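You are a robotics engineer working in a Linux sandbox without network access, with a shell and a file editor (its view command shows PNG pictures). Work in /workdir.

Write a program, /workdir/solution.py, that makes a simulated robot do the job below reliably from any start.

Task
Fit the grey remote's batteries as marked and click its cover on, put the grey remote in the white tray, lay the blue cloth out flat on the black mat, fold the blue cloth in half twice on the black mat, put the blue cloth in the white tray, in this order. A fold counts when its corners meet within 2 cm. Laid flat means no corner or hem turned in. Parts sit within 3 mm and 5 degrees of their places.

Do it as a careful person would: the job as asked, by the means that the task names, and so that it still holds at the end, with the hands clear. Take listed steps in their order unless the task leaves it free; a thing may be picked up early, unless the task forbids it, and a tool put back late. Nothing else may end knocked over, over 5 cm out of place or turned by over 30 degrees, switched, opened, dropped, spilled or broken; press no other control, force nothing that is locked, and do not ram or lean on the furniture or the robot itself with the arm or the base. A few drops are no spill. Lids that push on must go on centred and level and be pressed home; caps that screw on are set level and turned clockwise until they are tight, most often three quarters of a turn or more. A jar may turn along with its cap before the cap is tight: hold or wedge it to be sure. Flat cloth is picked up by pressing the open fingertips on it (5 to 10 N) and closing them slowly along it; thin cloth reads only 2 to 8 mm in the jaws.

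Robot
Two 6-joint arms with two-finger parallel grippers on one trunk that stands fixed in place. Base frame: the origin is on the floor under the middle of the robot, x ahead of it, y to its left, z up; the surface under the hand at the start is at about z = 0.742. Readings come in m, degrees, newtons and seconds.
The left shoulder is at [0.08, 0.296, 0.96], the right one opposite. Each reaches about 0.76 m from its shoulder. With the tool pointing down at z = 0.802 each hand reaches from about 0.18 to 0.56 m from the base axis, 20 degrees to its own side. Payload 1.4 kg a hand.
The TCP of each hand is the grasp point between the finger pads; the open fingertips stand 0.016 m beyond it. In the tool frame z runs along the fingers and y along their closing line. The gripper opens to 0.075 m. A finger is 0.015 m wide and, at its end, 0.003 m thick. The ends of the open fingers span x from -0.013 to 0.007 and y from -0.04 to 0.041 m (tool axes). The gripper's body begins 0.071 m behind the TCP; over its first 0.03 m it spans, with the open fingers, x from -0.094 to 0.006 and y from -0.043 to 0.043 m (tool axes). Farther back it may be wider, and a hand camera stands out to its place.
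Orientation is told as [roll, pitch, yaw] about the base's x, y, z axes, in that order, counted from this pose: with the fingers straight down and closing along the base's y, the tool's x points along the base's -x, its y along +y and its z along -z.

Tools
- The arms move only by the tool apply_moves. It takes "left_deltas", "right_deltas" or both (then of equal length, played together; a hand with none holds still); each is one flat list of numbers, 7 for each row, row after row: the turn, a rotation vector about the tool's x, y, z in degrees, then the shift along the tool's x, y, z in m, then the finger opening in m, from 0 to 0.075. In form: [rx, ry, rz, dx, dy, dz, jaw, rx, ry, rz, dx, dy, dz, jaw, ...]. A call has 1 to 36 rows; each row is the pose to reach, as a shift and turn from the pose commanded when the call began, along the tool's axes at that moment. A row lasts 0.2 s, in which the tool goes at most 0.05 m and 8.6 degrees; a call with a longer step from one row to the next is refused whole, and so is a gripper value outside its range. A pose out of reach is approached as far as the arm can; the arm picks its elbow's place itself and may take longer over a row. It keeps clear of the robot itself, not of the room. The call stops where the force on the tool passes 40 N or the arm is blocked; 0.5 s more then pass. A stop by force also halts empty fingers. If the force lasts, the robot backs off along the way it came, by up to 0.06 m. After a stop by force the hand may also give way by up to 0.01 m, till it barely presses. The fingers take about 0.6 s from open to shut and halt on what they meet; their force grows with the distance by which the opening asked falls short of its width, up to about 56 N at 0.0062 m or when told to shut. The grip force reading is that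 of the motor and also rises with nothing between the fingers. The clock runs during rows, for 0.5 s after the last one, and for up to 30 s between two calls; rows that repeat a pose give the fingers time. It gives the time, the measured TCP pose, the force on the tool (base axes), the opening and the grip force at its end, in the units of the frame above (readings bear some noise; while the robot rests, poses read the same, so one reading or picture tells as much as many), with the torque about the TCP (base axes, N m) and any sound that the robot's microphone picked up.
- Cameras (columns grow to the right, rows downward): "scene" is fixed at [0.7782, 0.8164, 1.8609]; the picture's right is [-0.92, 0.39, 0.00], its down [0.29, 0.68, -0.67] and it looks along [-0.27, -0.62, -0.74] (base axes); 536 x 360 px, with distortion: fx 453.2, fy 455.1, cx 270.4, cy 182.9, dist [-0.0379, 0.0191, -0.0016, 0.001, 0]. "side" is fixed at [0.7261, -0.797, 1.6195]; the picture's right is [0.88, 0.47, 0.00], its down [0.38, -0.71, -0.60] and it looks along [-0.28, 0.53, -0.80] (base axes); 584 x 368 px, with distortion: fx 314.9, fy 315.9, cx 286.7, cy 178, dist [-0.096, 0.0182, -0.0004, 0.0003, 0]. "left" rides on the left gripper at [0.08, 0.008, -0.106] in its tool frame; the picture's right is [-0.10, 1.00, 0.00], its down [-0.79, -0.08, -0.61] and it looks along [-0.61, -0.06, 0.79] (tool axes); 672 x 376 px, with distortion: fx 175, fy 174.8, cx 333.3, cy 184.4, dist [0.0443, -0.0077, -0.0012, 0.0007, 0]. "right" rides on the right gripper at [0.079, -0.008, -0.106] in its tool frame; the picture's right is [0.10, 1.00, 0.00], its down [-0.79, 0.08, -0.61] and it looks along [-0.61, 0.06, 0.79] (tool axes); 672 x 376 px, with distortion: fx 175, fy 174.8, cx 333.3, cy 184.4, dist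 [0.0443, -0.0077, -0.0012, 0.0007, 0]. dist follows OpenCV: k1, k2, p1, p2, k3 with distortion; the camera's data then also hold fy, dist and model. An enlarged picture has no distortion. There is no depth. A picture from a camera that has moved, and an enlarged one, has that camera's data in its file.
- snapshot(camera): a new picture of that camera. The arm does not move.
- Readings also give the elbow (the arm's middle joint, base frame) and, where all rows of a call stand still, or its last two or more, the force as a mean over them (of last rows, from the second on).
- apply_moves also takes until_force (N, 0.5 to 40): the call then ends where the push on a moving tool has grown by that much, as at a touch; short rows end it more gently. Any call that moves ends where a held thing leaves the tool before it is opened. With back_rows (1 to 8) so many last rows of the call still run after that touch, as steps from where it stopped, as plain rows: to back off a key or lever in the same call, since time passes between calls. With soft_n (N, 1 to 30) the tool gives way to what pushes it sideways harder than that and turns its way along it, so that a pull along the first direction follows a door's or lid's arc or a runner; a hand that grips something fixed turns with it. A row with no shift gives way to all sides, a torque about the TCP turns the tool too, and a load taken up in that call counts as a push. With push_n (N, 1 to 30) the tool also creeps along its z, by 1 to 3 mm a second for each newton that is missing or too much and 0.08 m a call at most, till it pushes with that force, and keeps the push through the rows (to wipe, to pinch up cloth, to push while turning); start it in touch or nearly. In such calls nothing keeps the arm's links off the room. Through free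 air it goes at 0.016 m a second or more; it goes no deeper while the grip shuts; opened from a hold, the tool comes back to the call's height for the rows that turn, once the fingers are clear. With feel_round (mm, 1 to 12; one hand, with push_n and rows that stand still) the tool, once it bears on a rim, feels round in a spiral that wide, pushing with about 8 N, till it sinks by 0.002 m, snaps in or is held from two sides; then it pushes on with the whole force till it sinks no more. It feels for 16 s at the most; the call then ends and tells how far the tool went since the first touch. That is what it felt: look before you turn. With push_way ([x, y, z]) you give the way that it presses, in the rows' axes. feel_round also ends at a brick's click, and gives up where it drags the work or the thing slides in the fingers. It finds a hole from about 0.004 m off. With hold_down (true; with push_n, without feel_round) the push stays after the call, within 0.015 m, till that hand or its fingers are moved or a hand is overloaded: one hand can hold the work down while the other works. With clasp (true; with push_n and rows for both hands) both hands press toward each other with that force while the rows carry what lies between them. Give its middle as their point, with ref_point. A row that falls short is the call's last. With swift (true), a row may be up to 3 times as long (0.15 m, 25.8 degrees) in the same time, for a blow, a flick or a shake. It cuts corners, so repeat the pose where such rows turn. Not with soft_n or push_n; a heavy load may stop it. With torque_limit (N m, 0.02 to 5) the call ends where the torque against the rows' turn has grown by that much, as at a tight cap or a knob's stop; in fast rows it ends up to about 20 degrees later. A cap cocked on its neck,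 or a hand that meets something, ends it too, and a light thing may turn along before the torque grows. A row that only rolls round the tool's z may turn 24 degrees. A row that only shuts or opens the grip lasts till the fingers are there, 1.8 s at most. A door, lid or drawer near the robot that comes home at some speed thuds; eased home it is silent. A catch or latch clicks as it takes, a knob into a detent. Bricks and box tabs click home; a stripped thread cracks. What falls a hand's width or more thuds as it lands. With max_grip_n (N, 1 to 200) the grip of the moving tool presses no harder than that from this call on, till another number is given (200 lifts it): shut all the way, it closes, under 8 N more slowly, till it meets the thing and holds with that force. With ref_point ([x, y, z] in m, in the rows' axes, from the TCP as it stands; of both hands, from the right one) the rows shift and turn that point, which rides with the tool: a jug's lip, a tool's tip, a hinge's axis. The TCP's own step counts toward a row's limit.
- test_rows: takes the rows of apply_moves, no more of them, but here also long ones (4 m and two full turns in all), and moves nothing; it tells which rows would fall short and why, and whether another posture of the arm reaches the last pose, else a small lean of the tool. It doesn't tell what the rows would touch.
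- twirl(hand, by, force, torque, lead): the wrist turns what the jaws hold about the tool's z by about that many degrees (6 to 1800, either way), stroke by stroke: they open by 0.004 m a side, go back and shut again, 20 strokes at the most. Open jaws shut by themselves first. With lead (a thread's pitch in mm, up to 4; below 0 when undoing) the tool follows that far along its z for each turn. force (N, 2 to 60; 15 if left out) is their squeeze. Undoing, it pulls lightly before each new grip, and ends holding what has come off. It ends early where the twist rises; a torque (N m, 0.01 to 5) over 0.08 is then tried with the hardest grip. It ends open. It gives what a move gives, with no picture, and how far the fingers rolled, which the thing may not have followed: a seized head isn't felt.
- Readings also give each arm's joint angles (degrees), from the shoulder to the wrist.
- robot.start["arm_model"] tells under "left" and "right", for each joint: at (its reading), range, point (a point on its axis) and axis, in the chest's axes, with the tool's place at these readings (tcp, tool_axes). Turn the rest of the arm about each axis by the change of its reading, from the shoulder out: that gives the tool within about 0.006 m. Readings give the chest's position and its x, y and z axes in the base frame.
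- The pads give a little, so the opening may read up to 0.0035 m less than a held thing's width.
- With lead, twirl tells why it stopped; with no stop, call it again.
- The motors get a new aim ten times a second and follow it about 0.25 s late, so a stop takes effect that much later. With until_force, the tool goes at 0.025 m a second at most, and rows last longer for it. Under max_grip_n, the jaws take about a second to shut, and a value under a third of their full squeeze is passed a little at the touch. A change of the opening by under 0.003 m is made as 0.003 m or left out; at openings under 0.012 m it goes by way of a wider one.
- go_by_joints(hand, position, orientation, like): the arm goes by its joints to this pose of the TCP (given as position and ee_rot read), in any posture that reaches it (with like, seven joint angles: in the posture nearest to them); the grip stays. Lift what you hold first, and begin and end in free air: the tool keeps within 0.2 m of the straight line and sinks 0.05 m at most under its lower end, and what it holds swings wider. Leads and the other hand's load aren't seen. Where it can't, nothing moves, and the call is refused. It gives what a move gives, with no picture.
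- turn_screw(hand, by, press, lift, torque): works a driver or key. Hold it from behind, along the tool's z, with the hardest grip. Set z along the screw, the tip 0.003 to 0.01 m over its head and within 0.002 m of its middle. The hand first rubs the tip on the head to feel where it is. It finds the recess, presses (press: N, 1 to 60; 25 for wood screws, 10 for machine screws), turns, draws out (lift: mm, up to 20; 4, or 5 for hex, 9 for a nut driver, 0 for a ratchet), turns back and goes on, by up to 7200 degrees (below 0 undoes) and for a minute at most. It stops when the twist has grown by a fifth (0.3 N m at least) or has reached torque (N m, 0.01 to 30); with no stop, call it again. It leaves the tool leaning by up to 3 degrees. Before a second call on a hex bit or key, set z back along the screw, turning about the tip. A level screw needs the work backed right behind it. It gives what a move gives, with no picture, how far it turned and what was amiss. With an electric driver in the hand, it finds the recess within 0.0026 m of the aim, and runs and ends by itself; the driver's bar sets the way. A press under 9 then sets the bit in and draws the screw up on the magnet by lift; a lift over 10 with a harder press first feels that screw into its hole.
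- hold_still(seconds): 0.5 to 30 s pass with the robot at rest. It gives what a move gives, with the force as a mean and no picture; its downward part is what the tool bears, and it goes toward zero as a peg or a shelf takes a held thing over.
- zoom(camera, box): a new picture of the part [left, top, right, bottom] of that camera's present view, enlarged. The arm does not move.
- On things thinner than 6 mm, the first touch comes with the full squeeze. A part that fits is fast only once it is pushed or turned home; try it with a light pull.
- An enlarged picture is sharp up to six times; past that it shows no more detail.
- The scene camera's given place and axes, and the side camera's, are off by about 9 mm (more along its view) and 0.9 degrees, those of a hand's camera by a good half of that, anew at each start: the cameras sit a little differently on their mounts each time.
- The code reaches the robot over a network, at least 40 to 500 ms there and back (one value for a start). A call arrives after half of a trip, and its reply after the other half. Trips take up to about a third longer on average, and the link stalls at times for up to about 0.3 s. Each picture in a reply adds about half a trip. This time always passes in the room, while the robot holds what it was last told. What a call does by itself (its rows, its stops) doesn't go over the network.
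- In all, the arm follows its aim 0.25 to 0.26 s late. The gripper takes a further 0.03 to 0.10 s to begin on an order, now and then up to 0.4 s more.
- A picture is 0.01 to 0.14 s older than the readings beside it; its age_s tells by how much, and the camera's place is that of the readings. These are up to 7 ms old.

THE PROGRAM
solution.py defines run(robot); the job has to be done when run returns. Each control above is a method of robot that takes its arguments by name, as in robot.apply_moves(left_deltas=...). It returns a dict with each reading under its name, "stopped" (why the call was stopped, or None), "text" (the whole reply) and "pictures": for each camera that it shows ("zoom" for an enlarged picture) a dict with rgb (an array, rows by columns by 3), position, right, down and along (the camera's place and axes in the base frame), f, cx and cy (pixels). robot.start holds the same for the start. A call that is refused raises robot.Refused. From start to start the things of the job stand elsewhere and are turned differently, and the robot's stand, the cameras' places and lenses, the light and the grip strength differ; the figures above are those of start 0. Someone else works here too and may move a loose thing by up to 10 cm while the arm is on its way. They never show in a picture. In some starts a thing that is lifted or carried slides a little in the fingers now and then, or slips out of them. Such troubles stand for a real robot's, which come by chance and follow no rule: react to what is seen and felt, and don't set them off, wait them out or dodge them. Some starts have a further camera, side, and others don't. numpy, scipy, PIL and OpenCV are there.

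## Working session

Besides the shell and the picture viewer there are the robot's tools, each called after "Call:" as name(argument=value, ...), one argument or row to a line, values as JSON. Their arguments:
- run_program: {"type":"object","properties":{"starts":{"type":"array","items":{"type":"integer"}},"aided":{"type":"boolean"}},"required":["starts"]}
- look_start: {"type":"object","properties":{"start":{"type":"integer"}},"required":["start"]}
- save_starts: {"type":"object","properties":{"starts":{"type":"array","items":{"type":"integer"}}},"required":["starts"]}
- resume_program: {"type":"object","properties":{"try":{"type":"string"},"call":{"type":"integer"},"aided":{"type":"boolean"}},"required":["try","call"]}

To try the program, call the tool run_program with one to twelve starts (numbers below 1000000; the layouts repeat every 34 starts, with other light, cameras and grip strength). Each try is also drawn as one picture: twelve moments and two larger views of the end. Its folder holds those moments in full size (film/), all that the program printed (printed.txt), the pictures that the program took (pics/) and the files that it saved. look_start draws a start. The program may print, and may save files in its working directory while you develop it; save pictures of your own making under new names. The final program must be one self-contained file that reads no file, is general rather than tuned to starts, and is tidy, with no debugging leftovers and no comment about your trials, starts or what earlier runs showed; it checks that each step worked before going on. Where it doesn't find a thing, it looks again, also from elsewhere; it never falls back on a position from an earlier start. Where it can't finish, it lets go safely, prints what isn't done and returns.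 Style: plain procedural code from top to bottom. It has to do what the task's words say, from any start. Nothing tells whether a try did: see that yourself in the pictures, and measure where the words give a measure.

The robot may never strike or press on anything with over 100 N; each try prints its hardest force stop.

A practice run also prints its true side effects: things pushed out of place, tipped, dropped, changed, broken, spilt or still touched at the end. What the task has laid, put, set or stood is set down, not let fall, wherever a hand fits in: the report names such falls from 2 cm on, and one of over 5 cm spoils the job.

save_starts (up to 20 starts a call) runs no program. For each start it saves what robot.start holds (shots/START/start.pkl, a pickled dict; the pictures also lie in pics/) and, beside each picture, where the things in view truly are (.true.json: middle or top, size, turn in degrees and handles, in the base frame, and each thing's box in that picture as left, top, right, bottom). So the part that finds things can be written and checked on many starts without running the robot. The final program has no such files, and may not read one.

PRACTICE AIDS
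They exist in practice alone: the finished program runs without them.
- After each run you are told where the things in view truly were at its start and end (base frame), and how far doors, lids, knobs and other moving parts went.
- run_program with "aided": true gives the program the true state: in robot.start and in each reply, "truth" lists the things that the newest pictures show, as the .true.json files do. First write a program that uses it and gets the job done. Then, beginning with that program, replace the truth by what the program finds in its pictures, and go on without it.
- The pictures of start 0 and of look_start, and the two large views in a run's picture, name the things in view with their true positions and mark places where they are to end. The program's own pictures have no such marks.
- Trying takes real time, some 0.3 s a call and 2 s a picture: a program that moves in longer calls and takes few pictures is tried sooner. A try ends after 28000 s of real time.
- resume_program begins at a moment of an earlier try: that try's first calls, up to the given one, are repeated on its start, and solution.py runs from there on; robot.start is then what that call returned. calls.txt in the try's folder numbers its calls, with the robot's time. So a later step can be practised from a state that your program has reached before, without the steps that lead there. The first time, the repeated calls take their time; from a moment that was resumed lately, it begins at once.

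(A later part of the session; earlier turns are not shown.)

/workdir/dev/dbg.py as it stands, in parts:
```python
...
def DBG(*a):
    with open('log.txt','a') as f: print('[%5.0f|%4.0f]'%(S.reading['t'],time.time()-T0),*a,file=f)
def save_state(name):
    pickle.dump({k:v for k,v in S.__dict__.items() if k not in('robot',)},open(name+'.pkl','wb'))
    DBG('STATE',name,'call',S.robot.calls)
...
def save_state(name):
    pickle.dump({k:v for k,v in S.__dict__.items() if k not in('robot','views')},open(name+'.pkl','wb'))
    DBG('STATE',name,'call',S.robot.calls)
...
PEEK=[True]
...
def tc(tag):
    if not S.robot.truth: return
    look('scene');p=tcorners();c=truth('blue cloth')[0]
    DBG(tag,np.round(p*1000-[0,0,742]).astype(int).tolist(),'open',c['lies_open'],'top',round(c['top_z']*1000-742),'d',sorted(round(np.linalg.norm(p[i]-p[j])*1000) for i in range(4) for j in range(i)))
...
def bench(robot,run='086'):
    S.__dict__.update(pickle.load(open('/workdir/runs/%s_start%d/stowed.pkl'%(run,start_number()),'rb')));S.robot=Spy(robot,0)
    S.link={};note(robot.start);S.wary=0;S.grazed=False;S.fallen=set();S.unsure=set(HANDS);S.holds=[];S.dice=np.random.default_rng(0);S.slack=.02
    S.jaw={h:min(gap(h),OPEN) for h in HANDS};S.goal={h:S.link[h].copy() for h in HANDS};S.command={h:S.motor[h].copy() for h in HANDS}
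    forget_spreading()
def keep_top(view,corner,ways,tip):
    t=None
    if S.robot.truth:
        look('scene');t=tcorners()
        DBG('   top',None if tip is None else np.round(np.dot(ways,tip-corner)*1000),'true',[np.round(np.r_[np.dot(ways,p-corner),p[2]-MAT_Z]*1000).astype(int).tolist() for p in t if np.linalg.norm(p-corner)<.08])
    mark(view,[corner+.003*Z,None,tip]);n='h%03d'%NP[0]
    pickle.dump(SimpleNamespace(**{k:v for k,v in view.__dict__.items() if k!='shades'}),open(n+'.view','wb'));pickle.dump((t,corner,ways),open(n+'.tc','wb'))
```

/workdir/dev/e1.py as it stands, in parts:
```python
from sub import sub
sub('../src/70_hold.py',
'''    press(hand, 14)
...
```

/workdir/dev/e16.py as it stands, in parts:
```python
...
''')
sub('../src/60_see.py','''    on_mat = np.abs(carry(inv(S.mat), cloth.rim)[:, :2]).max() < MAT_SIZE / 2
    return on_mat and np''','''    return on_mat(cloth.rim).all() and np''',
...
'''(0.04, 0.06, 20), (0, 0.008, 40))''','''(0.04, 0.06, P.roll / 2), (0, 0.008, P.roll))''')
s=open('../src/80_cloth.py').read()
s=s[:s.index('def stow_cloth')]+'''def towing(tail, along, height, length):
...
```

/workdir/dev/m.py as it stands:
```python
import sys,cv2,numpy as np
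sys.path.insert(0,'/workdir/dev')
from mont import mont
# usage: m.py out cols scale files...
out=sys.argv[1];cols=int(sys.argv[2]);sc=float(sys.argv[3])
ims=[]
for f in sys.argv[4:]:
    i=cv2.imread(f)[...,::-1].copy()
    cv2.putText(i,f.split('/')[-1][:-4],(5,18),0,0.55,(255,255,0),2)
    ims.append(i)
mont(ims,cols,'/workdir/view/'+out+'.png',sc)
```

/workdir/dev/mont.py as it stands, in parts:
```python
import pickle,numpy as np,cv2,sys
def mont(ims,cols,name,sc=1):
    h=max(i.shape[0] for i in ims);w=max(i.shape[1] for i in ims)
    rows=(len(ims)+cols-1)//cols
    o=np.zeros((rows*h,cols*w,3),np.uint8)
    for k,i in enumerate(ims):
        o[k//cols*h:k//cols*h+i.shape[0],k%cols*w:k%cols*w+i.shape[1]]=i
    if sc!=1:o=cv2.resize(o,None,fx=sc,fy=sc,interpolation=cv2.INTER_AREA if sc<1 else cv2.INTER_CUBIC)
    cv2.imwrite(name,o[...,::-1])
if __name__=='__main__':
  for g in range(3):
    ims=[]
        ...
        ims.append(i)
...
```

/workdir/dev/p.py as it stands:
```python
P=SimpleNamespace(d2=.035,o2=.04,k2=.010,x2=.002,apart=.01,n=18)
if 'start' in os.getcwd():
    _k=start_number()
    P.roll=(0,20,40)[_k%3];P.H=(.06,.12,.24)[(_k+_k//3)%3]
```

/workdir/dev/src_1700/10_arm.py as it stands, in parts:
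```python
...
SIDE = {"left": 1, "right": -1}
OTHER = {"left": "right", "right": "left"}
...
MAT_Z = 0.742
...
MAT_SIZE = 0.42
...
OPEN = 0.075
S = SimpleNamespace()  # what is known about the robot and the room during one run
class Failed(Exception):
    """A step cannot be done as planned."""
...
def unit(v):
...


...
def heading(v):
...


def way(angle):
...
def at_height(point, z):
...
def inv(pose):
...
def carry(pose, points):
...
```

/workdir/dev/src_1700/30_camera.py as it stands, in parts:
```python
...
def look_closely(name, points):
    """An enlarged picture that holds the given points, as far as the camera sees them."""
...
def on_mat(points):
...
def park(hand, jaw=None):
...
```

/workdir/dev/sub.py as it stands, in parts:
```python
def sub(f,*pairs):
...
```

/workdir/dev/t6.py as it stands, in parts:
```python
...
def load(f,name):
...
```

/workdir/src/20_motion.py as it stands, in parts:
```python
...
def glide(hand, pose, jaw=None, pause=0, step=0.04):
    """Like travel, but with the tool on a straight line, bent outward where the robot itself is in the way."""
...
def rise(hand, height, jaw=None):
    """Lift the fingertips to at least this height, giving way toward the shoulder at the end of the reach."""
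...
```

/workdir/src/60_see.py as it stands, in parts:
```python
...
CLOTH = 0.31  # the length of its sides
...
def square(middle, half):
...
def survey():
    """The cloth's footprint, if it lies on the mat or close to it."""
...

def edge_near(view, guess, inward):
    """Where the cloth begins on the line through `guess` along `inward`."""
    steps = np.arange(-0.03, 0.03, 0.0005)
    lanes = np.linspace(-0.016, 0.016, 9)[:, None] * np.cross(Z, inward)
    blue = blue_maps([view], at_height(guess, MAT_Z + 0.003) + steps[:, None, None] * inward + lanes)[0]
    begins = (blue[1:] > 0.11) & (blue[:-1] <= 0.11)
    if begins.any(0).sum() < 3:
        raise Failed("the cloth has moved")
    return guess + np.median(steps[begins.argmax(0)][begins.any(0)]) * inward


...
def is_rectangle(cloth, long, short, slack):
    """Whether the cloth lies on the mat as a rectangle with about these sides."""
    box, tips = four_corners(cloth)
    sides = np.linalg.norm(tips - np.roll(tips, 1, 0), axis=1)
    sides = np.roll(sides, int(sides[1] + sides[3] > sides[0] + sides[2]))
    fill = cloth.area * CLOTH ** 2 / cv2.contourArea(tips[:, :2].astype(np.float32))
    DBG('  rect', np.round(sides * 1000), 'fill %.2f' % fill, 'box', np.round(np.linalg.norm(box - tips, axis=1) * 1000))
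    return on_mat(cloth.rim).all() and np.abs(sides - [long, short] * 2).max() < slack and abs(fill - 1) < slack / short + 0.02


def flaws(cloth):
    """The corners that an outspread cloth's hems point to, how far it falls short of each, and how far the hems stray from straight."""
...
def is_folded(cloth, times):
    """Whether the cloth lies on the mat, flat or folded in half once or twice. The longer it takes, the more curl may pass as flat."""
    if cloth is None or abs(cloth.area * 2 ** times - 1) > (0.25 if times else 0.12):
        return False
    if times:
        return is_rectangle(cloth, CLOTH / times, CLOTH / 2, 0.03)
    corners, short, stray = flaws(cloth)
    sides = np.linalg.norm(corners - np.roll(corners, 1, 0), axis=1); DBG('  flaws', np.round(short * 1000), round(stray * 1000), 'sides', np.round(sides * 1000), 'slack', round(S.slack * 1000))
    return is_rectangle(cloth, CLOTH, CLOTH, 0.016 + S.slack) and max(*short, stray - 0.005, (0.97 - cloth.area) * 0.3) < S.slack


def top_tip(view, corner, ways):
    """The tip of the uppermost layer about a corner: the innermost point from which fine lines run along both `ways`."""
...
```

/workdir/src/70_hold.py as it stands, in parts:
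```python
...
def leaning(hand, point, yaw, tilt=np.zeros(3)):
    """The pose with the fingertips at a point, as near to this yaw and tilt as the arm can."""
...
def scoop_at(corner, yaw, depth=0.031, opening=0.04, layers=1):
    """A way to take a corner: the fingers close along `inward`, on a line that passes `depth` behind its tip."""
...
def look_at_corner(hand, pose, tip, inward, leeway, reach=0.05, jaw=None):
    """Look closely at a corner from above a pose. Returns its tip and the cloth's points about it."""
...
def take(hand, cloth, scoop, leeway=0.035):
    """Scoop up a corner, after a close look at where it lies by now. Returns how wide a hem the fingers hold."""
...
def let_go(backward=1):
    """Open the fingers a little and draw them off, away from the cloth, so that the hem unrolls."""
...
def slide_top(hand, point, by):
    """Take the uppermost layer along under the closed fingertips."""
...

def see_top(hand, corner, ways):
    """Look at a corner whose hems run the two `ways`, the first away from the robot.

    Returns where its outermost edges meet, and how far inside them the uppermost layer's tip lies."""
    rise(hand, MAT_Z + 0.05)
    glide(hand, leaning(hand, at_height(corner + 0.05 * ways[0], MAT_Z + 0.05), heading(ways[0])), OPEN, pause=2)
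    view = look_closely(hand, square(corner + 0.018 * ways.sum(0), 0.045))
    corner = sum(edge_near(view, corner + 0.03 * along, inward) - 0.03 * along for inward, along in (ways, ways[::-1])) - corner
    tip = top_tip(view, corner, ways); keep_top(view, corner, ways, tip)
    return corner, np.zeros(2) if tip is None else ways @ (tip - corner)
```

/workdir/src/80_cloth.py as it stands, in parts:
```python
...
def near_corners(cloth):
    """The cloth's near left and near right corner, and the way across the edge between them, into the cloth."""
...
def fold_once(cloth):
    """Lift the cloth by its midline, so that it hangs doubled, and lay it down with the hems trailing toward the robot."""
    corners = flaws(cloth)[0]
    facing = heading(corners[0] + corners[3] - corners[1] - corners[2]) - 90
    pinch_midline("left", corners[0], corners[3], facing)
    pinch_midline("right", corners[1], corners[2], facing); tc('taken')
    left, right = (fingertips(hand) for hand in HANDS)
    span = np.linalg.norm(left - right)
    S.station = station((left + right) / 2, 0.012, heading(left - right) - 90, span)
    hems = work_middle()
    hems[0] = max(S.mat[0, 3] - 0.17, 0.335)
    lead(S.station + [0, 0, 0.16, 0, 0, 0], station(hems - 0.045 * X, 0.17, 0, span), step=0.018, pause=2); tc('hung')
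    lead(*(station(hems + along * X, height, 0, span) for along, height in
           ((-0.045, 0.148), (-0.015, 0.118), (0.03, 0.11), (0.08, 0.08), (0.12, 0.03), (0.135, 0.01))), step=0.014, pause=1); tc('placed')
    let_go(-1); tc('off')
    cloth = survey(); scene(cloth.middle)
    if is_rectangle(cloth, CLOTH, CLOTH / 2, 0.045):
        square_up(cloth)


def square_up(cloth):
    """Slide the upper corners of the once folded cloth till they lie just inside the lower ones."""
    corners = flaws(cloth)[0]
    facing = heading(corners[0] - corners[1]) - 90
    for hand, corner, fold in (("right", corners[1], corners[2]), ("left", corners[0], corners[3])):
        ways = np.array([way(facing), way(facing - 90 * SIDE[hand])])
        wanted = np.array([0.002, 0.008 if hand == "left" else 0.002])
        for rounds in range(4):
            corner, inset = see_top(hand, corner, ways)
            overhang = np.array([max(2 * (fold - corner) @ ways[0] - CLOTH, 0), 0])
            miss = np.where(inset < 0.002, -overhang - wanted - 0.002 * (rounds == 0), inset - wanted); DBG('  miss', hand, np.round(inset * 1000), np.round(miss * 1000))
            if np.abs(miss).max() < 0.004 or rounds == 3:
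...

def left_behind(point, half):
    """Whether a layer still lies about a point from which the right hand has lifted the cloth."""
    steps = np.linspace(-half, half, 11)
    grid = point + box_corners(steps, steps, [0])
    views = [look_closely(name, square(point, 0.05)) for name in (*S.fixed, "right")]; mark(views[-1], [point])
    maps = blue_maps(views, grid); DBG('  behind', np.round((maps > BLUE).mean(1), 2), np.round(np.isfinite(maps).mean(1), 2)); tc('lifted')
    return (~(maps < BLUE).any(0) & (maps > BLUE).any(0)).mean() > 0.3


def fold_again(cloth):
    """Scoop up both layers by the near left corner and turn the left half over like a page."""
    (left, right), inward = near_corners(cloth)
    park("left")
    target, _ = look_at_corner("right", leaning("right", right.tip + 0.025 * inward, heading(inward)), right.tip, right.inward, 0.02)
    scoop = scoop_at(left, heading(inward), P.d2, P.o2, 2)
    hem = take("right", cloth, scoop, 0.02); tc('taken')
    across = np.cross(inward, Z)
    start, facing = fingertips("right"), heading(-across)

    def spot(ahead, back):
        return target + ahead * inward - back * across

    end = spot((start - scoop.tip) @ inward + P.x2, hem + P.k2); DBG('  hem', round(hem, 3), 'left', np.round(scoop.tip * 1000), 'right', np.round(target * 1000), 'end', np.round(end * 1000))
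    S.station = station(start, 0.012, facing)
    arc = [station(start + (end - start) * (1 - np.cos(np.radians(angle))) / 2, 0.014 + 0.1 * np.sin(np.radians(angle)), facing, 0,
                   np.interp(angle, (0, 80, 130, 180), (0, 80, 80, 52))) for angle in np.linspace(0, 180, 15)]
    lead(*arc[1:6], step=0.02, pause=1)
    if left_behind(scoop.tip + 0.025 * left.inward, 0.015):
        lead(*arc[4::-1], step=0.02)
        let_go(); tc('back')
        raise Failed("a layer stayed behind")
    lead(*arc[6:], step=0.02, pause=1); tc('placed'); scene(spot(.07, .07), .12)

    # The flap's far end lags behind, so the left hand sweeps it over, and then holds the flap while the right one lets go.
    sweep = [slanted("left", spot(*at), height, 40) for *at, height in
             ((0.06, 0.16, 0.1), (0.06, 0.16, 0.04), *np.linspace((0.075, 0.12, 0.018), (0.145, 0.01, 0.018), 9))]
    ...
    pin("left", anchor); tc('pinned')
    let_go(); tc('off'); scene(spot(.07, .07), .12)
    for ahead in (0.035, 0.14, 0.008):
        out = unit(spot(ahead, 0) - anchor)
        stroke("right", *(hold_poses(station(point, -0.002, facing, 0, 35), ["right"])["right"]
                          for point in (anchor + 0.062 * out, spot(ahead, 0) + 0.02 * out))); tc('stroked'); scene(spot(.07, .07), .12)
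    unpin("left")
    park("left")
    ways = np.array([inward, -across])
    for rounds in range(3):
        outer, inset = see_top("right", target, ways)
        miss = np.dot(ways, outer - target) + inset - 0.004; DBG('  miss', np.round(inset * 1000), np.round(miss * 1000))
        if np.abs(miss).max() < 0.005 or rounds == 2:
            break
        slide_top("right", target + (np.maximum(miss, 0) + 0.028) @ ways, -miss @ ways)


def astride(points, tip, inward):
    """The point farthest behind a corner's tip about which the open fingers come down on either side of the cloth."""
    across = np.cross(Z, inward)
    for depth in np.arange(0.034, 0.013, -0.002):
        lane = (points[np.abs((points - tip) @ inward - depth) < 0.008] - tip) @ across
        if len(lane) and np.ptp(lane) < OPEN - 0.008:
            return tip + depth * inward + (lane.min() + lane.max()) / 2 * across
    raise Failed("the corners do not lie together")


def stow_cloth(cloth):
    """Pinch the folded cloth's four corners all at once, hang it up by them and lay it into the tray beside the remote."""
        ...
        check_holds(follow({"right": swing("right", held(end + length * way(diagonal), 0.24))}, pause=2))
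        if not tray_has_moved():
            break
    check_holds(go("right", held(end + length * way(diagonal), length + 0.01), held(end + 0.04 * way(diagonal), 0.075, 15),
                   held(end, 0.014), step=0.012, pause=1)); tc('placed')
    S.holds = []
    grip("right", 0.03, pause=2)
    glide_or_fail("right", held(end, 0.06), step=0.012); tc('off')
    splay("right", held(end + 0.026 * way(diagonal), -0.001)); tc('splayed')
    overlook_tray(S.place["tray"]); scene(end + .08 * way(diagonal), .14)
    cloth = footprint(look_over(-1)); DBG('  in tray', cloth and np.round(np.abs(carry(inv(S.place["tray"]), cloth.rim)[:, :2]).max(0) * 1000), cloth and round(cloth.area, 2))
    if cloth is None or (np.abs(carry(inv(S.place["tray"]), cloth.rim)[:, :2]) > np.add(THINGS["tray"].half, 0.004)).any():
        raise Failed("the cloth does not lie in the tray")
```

View /workdir/view/a.png

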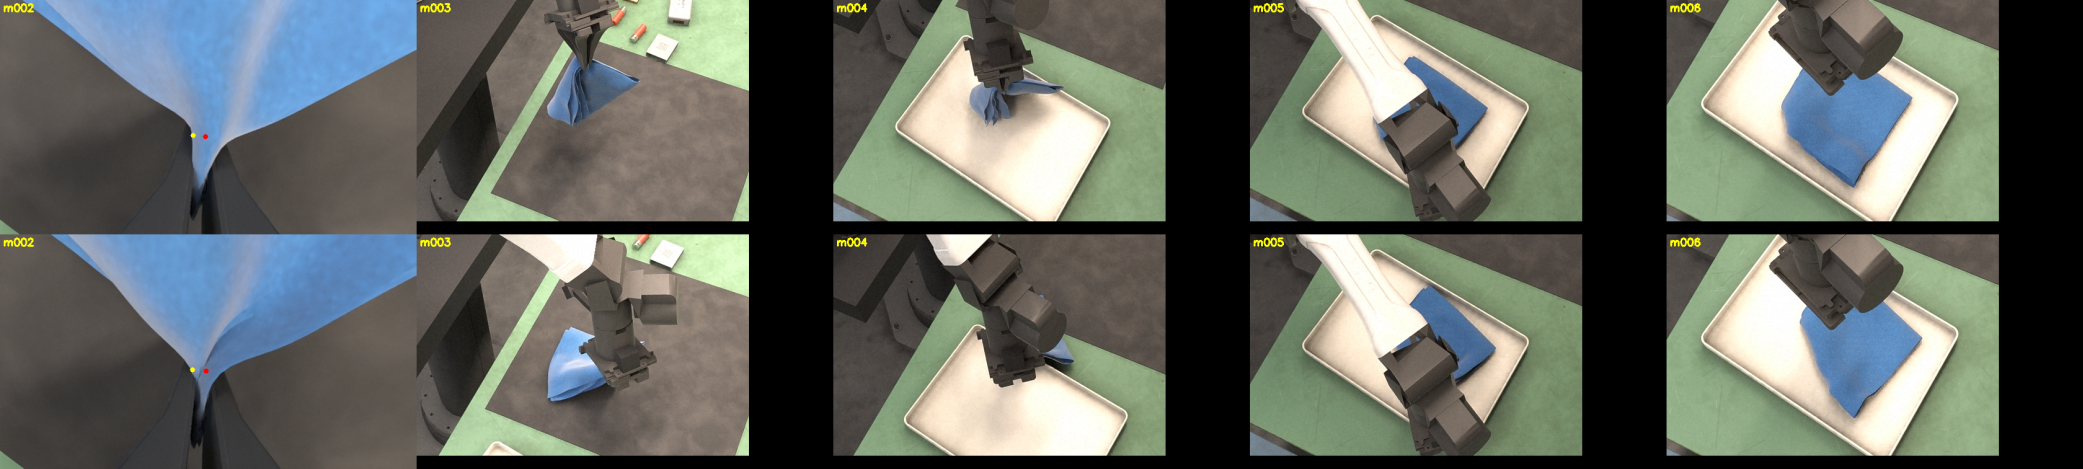

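```bash
cd /workdir
cp -r src dev/src_1905; python3 - <<'E'
import sys; sys.path.insert(0,'dev')
from sub import sub
sub('src/60_see.py','''def edge_near(view, guess, inward):
    """Where the cloth begins on the line through `guess` along `inward`."""
    steps = np.arange(-0.03, 0.03, 0.0005)
    lanes = np.linspace(-0.016, 0.016, 9)[:, None] * np.cross(Z, inward)''','''def edge_near(view, guess, inward, width=0.016):
    """Where the cloth begins on the line through `guess` along `inward`."""
    steps = np.arange(-0.04, 0.04, 0.0005)
    lanes = np.linspace(-width, width, 9)[:, None] * np.cross(Z, inward)''')
s=open('src/70_hold.py').read()
a=s.index('def see_top')
s=s[:a]+'''def see_top(hand, corner, ways):
    """Look at a corner whose hems run the two `ways`, the first away from the robot.

    Returns the uppermost layer's tip, and how far the layers below stick out beyond it against each way."""
    rise(hand, MAT_Z + 0.05)
    glide(hand, leaning(hand, at_height(corner + 0.055 * ways[0], MAT_Z + 0.05), heading(ways[0])), OPEN, pause=2)
    view = look_closely(hand, square(corner + 0.015 * ways.sum(0), 0.048))
    sides = ways, ways[::-1]
    corner = sum(edge_near(view, corner + 0.03 * along, inward) - 0.03 * along for inward, along in sides) - corner
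    tip = top_tip(view, corner, ways); keep_top(view, corner, ways, tip)
    if tip is None:
        return corner, np.zeros(2)
    return tip, np.array([(tip - edge_near(view, tip + 0.007 * along, inward, 0.004)) @ inward for inward, along in sides])


def dress(hand, corner, ways, wanted, bound=None, slides=3):
    """Slide the upper layers of a corner till those below stick out by `wanted`. Returns the outermost corner, and what is still amiss.

    Layers that are hidden are taken to end at the point `bound`, if there is one."""
    for slide in range(slides + 1):
        tip, inset = see_top(hand, corner, ways)
        corner = tip - np.maximum(inset, 0) @ ways
        overhang = 0.001 if bound is None or slide else np.clip(ways @ (bound - tip), 0.001, 0.02)
        miss = np.where(inset < 0.0025, -overhang, inset) - wanted; DBG('  miss', hand, np.round(inset * 1000), np.round(miss * 1000))
        if np.abs(miss).max() < 0.0035 or slide == slides:
            break
        slide_top(hand, tip + np.where(miss < 0, 0.04, 0.024) @ ways, -np.clip(miss, -0.025, 0.025) @ ways)
    rise(hand, MAT_Z + 0.09)
    return corner, np.abs(miss).max()

'''
open('src/70_hold.py','w').write(s)
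s=open('src/80_cloth.py').read()
a=s.index("    let_go(-1); tc('off')");b=s.index('def left_behind')
s=s[:a]+'''    let_go(-1); tc('off')


def square_up(cloth):
    """Make the lower corners of the once folded cloth stick out a little. Returns the right one, and the way toward the fold."""
    corners, dressed = flaws(cloth)[0], {}
    facing = heading(corners[0] - corners[1]) - 90
    for hand, corner, fold, wanted in (("right", corners[1], corners[2], (0.005, 0.005)), ("left", corners[0], corners[3], (0.004, 0.008))):
        ways = np.array([way(facing), way(facing - 90 * SIDE[hand])])
        park(OTHER[hand])
        dressed[hand], miss = dress(hand, corner, ways, wanted, corner + (2 * (fold - corner) @ ways[0] - CLOTH) * ways[0])
        if miss > 0.012:
            raise Failed("the corners of the first fold do not meet")
    return dressed["left"], dressed["right"], way(facing)


'''+s[b:]
open('src/80_cloth.py','w').write(s)
sub('src/80_cloth.py','''    (left, right), inward = near_corners(cloth)
    park("left")
    target, _ = look_at_corner("right", leaning("right", right.tip + 0.025 * inward, heading(inward)), right.tip, right.inward, 0.02)
    scoop = scoop_at(left, heading(inward), P.d2, P.o2, 2)
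    hem = take("right", cloth, scoop, 0.02); tc('taken')
    across = np.cross(inward, Z)
''','''    left, right, inward = square_up(cloth)
    across = np.cross(inward, Z)
    ways = np.array([inward, -across])
    park("left")
    tip, inset = see_top("right", right, ways)
    target = tip - np.maximum(inset, 0) @ ways
    scoop = scoop_at(SimpleNamespace(tip=left, inward=unit(inward + across)), heading(inward), P.d2, P.o2, 2)
    hem = take("right", cloth, scoop, 0.025); tc('taken')
''')
sub('src/80_cloth.py','''left_behind(scoop.tip + 0.025 * left.inward, 0.015)''','''left_behind(scoop.tip + 0.025 * scoop.behind, 0.015)''')
s=open('src/80_cloth.py').read()
a=s.index("    ways = np.array([inward, -across])\n    for rounds");b=s.index('def astride')
s=s[:a]+'''    dress("right", target, ways, (0.005, 0.005), target)


'''+s[b:]
open('src/80_cloth.py','w').write(s)
sub('src/80_cloth.py','''tc('splayed')
''','''tc('splayed')
    dress("right", end - depth * way(diagonal), np.array([way(diagonal - 45), way(diagonal + 45)]), (0.004, 0.004), slides=2); tc('dressed')
''')
sub('src/60_see.py','return is_rectangle(cloth, CLOTH / times, CLOTH / 2, 0.03)','return is_rectangle(cloth, CLOTH / times, CLOTH / 2, 0.05 - 0.01 * times)')
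sub('src/60_see.py','return on_mat(cloth.rim).all() and','return np.abs(carry(inv(S.mat), cloth.rim)[:, :2]).max() < MAT_SIZE / 2 + 0.005 and')
E
grep -n "on_mat" src/*.py; grep -n "def park" -A16 src/*.py; cat > dev/x.py <<'E'
@guard
def run(robot):
    bench(robot,'107');PEEK[0]=True
    cloth=pickle.load(open('/workdir/runs/120_start71/s013.sv','rb'))[0];tc('now')
    fold_again(cloth)
    cloth=survey();tc('now');save_state('f2')
    if is_folded(cloth,2): stow_cloth(cloth)
E
sed -i 's/k2=.010,x2=.002/k2=.013,x2=.005/' dev/p.py; dev/b.sh src/[1-9]*.py dev/dbg.py dev/p.py dev/x.py
```

```text
src/30_camera.py:170:def on_mat(points):
src/50_remote.py:107:    if up > 0.007 or not on_mat(ends).all() or (np.abs(carry(inv(S.place["remote"]), ends)[:, :2]) < THINGS["remote"].half).all(1).any():
src/50_remote.py:313:        inside = on_mat(frame_of(name, pose, 0.008))
src/50_remote.py:361:    if not (handy(S.place["remote"]) and (S.marks or on_mat(frame_of("remote", S.place["remote"], 0)).all())):
src/30_camera.py:250:def park(hand, jaw=None):
src/30_camera.py-251-    travel(hand, tool([0.27, 0.42 * SIDE[hand], 1.0], 10 * SIDE[hand], 10), jaw)
src/30_camera.py-252-
src/30_camera.py-253-
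src/30_camera.py-254-def calibration_poses(hand):
src/30_camera.py-255-    """Poses of very unlike attitudes, each placed so that the hand's camera sees much of the mat."""
src/30_camera.py-256-    side, edge = SIDE[hand], carry(S.mat, MAT_EDGE[::4])
src/30_camera.py-257-    towards = heading(place(S.mat) - SHOULDER[hand])
src/30_camera.py-258-    spots = box_corners(np.arange(0.3, 0.56, 0.06), side * np.arange(-0.12, 0.25, 0.06), (0.89, 0.94, 1.0))
src/30_camera.py-259-
src/30_camera.py-260-    def edges_in_view(pose):
src/30_camera.py-261-        trial = SimpleNamespace(lens=S.lens[hand], pose=pose @ mount(hand))
src/30_camera.py-262-        pixels = project(trial, edge) / trial.lens.size
src/30_camera.py-263-        inside = (np.abs(pixels - 0.5) < 0.47).all(1) & ((pixels[:, 1] < 0.42) | (np.abs(pixels[:, 0] - 0.5) > 0.24))
src/30_camera.py-264-        return np.sqrt(inside.reshape(4, -1).sum(1)).sum()
src/30_camera.py-265-
src/30_camera.py-266-    for twisted, lean, sideways in ((0, 10, 0), (-45, 20, 15), (-90, -15, -15), (-40, -25, 0),
```

```bash
cd /workdir; python3 - <<'E'
import sys; sys.path.insert(0,'dev')
from sub import sub
sub('src/80_cloth.py','''    left, right, inward = square_up(cloth)
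    across = np.cross(inward, Z)
    ways = np.array([inward, -across])
    park("left")
    tip, inset = see_top("right", right, ways)
    target = tip - np.maximum(inset, 0) @ ways
''','''    left, target, inward = square_up(cloth)
    across = np.cross(inward, Z)
    park("left")
''')
sub('src/80_cloth.py','dress("right", target, ways, (0.005, 0.005), target)','dress("right", target, np.array([inward, -across]), (0.005, 0.005), target)')
E
sed -i 's/k2=.013,x2=.005/k2=.014,x2=.009/' dev/p.py; dev/b.sh src/[1-9]*.py dev/dbg.py dev/p.py dev/x.py
```

```text
(no output)
```

Call:
resume_program(
  try="120_start71",
  call=319,
  aided=true,
)

```text
start 71: the program ran to its end; ended at 800 s after 261 calls; force stops 0; side effects: none; picture: runs/133_start71/film.png
truly, at the start (base frame, m): grey remote middle [0.436, 0.326, 0.751], turned -77.0 degrees; red battery middle [0.387, 0.179, 0.747], turned -101.0 degrees; red battery middle [0.33, 0.211, 0.747], turned 83.0 degrees; battery cover middle [0.448, 0.161, 0.747], turned 85.0 degrees; white tray top [0.464, -0.469, 0.744], turned -98.0 degrees; blue cloth middle [0.659, 0.265, 0.759], its own corners [[0.579, 0.303, 0.741], [0.588, 0.209, 0.741], [0.729, 0.256, 0.741], [0.651, 0.355, 0.741]], 25% lying open; black mat top [0.486, -0.08, 0.742], turned -90.0 degrees; battery rest middle [0.319, 0.3, 0.745], turned -90.0 degrees
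truly, at the end (base frame, m): grey remote middle [0.436, 0.326, 0.751], turned -77.0 degrees; red battery middle [0.387, 0.179, 0.747], turned -101.0 degrees; red battery middle [0.33, 0.211, 0.747], turned 83.0 degrees; battery cover middle [0.448, 0.161, 0.747], turned 85.0 degrees; white tray top [0.464, -0.469, 0.744], turned -98.0 degrees; blue cloth middle [0.471, -0.472, 0.751], its own corners [[0.395, -0.534, 0.752], [0.396, -0.532, 0.75], [0.383, -0.528, 0.755], [0.399, -0.542, 0.745]], 25% lying open; black mat top [0.486, -0.08, 0.742], turned -90.0 degrees; white tray middle [0.464, -0.469, 0.752], turned -98.0 degrees; battery rest middle [0.319, 0.3, 0.745], turned -90.0 degrees; round lens middle [0.386, -0.755, 0.758], turned -90.0 degrees; round lens middle [0.336, -0.755, 0.758], turned -90.0 degrees; round lens middle [0.386, -0.795, 0.758], turned -90.0 degrees; round lens middle [0.336, -0.795, 0.758], turned -90.0 degrees; round lens middle [0.386, -0.835, 0.758], turned -90.0 degrees; round lens middle [0.336, -0.835, 0.758], turned -90.0 degrees
```

```bash
cd /workdir; r=133; cut -c1-200 runs/${r}_start71/log.txt | grep -v -E ">>|apart"; python3 dev/m.py a 6 0.45 $(ls runs/${r}_start71/h*.view | sed 's/\/h/\/m/; s/view/png/')
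```

```text
[  466|   1] now [[330, 101, 1], [324, 93, 1], [327, -220, 12], [332, -213, 1]] open 0.5 top 16 d [10, 14, 306, 313, 314, 321]
[  473|   6]    top [7. 3.] true [[3, 0, 12], [8, 7, 1]]
[  473|   6]   miss right [3. 2.] [-2. -6.]
[  481|  14]   slid right [2. 6.] rest [ 1. -1.]
[  484|  20] slid [[330, 101, 1], [324, 93, 1], [329, -214, 17], [332, -213, 1]] open 0.49 top 17 d [10, 16, 306, 307, 314, 315]
[  486|  22]    top [6. 5.] true [[4, 3, 17], [7, 4, 1]]
[  486|  23]   miss right [4. 4.] [-1. -1.]
[  493|  28]    top [2. 9.] true [[4, 1, 1], [-2, 9, 1]]
[  493|  28]   miss left [2. 8.] [-5.  0.]
[  504|  38]   slid left [5. 0.] rest [-1. -1.]
[  507|  44] slid [[330, 101, 1], [330, 95, 3], [329, -214, 17], [332, -213, 1]] open 0.49 top 17 d [6, 16, 308, 309, 314, 315]
[  513|  48]    top [4. 7.] true [[1, 1, 1], [1, 7, 3]]
[  513|  48]   miss left [2. 6.] [-5. -2.]
[  524|  61]   slid left [ 5. -2.] rest [-5.  2.]
[  527|  67] slid [[330, 101, 1], [337, 94, 3], [328, -214, 17], [332, -213, 1]] open 0.49 top 17 d [10, 17, 307, 308, 314, 315]
[  532|  71]    top [4. 1.] true [[1, 1, 1], [8, 8, 3]]
[  532|  72]   miss left [1. 2.] [-5. -9.]
[  541|  83]   slid left [ 5. -9.] rest [1. 3.]
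[  544|  91] slid [[331, 101, 4], [340, 85, 4], [328, -214, 17], [332, -213, 1]] open 0.49 top 17 d [17, 18, 298, 300, 314, 315]
[  546|  93]    top [12. 17.] true [[1, 1, 4], [10, 17, 4]]
[  546|  93]   miss left [11. 17.] [7. 9.]
[  574| 134]   nip right 0.04 gap 0.003 in 6 up -2 [3, 3, 5, 6, 7, 5]
[  574| 135] taken [[334, 79, 13], [340, 67, 28], [328, -213, 17], [332, -213, 1]] open 0.48 top 31 d [16, 20, 281, 281, 292, 292]
[  574| 135]   hem 0.037 left [333. 101. 744.] right [ 327. -216.  747.] end [ 361. -165.  747.]
[  578| 149]   behind [0.   0.   0.12] [0. 1. 1.]
[  578| 150] lifted [[335, 7, 111], [342, -11, 107], [328, -213, 17], [332, -213, 1]] open 0.38 top 115 d [16, 19, 222, 228, 239, 246]
[  583| 166] placed [[335, -155, 26], [342, -174, 30], [330, -213, 18], [332, -213, 1]] open 0.26 top 32 d [17, 21, 43, 50, 59, 63]
[  590| 184] swept [[335, -156, 25], [342, -174, 30], [330, -213, 18], [332, -213, 1]] open 0.26 top 32 d [17, 20, 43, 50, 58, 62]
[  598| 206] pinned [[335, -156, 26], [342, -174, 31], [330, -213, 18], [332, -213, 1]] open 0.25 top 33 d [17, 20, 43, 50, 58, 62]
[  601| 217] off [[330, -171, 20], [340, -192, 6], [330, -213, 19], [332, -213, 1]] open 0.25 top 26 d [18, 23, 27, 27, 42, 46]
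[  611| 244] stroked [[330, -178, 22], [336, -199, 6], [328, -218, 15], [332, -214, 1]] open 0.26 top 23 d [15, 16, 22, 27, 41, 42]
[  622| 275] stroked [[340, -202, 6], [334, -198, 5], [328, -219, 12], [332, -214, 1]] open 0.26 top 21 d [7, 13, 15, 17, 22, 23]
[  632| 302] stroked [[334, -204, 6], [333, -197, 5], [327, -220, 9], [332, -214, 1]] open 0.26 top 21 d [7, 11, 11, 17, 18, 24]
[  642| 316]    top [10. 15.] true [[10, 16, 6], [9, 23, 5], [3, 0, 9], [8, 6, 1]]
[  642| 316]   miss right [ 8. 15.] [ 3. 10.]
[  652| 335]   slid right [ -4. -10.] rest [-3.  2.]
[  655| 343] slid [[332, -211, 9], [332, -205, 6], [327, -220, 11], [332, -214, 1]] open 0.26 top 20 d [7, 9, 10, 10, 13, 17]
[  657| 345]    top [ 9. 11.] true [[7, 10, 9], [7, 16, 6], [3, 1, 11], [7, 7, 1]]
[  657| 345]   miss right [ 8. 10.] [3. 5.]
[  667| 364]   slid right [-3. -5.] rest [-1.  1.]
[  669| 372] slid [[332, -213, 11], [331, -206, 6], [327, -220, 10], [332, -214, 1]] open 0.26 top 20 d [9, 9, 9, 10, 12, 15]
[  671| 375]    top [10.  9.] true [[7, 8, 11], [6, 15, 6], [2, 1, 10], [7, 7, 1]]
[  671| 375]   miss right [8. 9.] [3. 4.]
[  681| 394]   slid right [-4. -4.] rest [-2.  0.]
[  684| 404] slid [[331, -212, 13], [331, -206, 7], [328, -220, 10], [332, -214, 1]] open 0.26 top 19 d [8, 9, 10, 12, 12, 15]
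[  686| 407]    top [ 9. 10.] true [[6, 9, 13], [6, 15, 7], [4, 1, 10], [7, 7, 1]]
[  686| 407]   miss right [ 8. 10.] [3. 5.]
[  691| 414] SURVEY 21 area 0.27 [(0, 88, 3), (1, 92, 2), (2, 99, 2), (3, 96, 2)]
[  691| 415] now [[331, -212, 13], [331, -206, 7], [328, -220, 10], [332, -214, 1]] open 0.26 top 19 d [8, 9, 10, 12, 12, 15]
[  691| 415] STATE f2 call 175
[  691| 415]   rect [158. 153. 153. 151.] fill 1.09 box [8. 7. 4. 5.]
[  727| 507]   nip right 0.075 gap 0.0041 in 0 up -3 [0, 0, 0, 0, 0, 0, 0, 0, 0, 0, 0, 0]
[  727| 509] taken [[339, -208, 44], [342, -202, 40], [342, -201, 42], [334, -211, 24]] open 0.22 top 46 d [2, 8, 8, 20, 21, 22]
[  727| 509]   depth 20
[  729| 523]   behind [0. 1. 0.] [1. 1. 1.]
[  729| 524] lifted [[369, -178, 120], [372, -171, 115], [371, -171, 118], [363, -180, 99]] open 0.17 top 121 d [3, 8, 9, 20, 22, 22]
[  735| 551] tray [ 0.4668 -0.4656  0.7405] 171.82827083892965 0.6647727272727273
[  743| 583] placed [[423, -526, 43], [428, -520, 38], [427, -520, 40], [418, -527, 19]] open 0.22 top 45 d [2, 8, 9, 23, 24, 25]
[  746| 592] off [[418, -532, 24], [416, -524, 17], [410, -514, 18], [421, -541, 3]] open 0.24 top 38 d [11, 12, 21, 23, 23, 33]
[  758| 635] splayed [[416, -528, 12], [416, -527, 10], [404, -522, 16], [420, -537, 3]] open 0.25 top 21 d [2, 13, 13, 14, 14, 25]
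[  761| 639]    top [12.  3.] true [[11, 5, 12], [11, 6, 10], [-1, 9, 16], [17, -3, 3]]
[  761| 639]   miss right [11.  5.] [7. 1.]
[  772| 661]   slid right [-7. -1.] rest [4. 2.]
[  774| 671] slid [[405, -529, 10], [406, -528, 8], [393, -524, 13], [410, -537, 3]] open 0.25 top 22 d [2, 11, 12, 13, 14, 24]
[  778| 675]    top [11.  2.] true [[10, 5, 10], [11, 6, 8], [-2, 8, 13], [17, -2, 3]]
[  778| 675]   miss right [11.  5.] [7. 1.]
[  789| 699]   slid right [-8. -0.] rest [0. 2.]
[  791| 709] slid [[398, -531, 10], [399, -529, 8], [386, -525, 13], [402, -539, 3]] open 0.25 top 22 d [3, 11, 12, 14, 14, 23]
[  795| 713]    top [11.  3.] true [[10, 6, 10], [11, 8, 8], [-2, 10, 13], [15, -2, 3]]
[  795| 713]   miss right [11.  5.] [7. 1.]
[  797| 715] dressed [[398, -531, 10], [399, -529, 8], [386, -525, 13], [402, -539, 3]] open 0.25 top 22 d [3, 11, 12, 14, 14, 23]
[  799| 720]   in tray [91. 82.] 0.24
```

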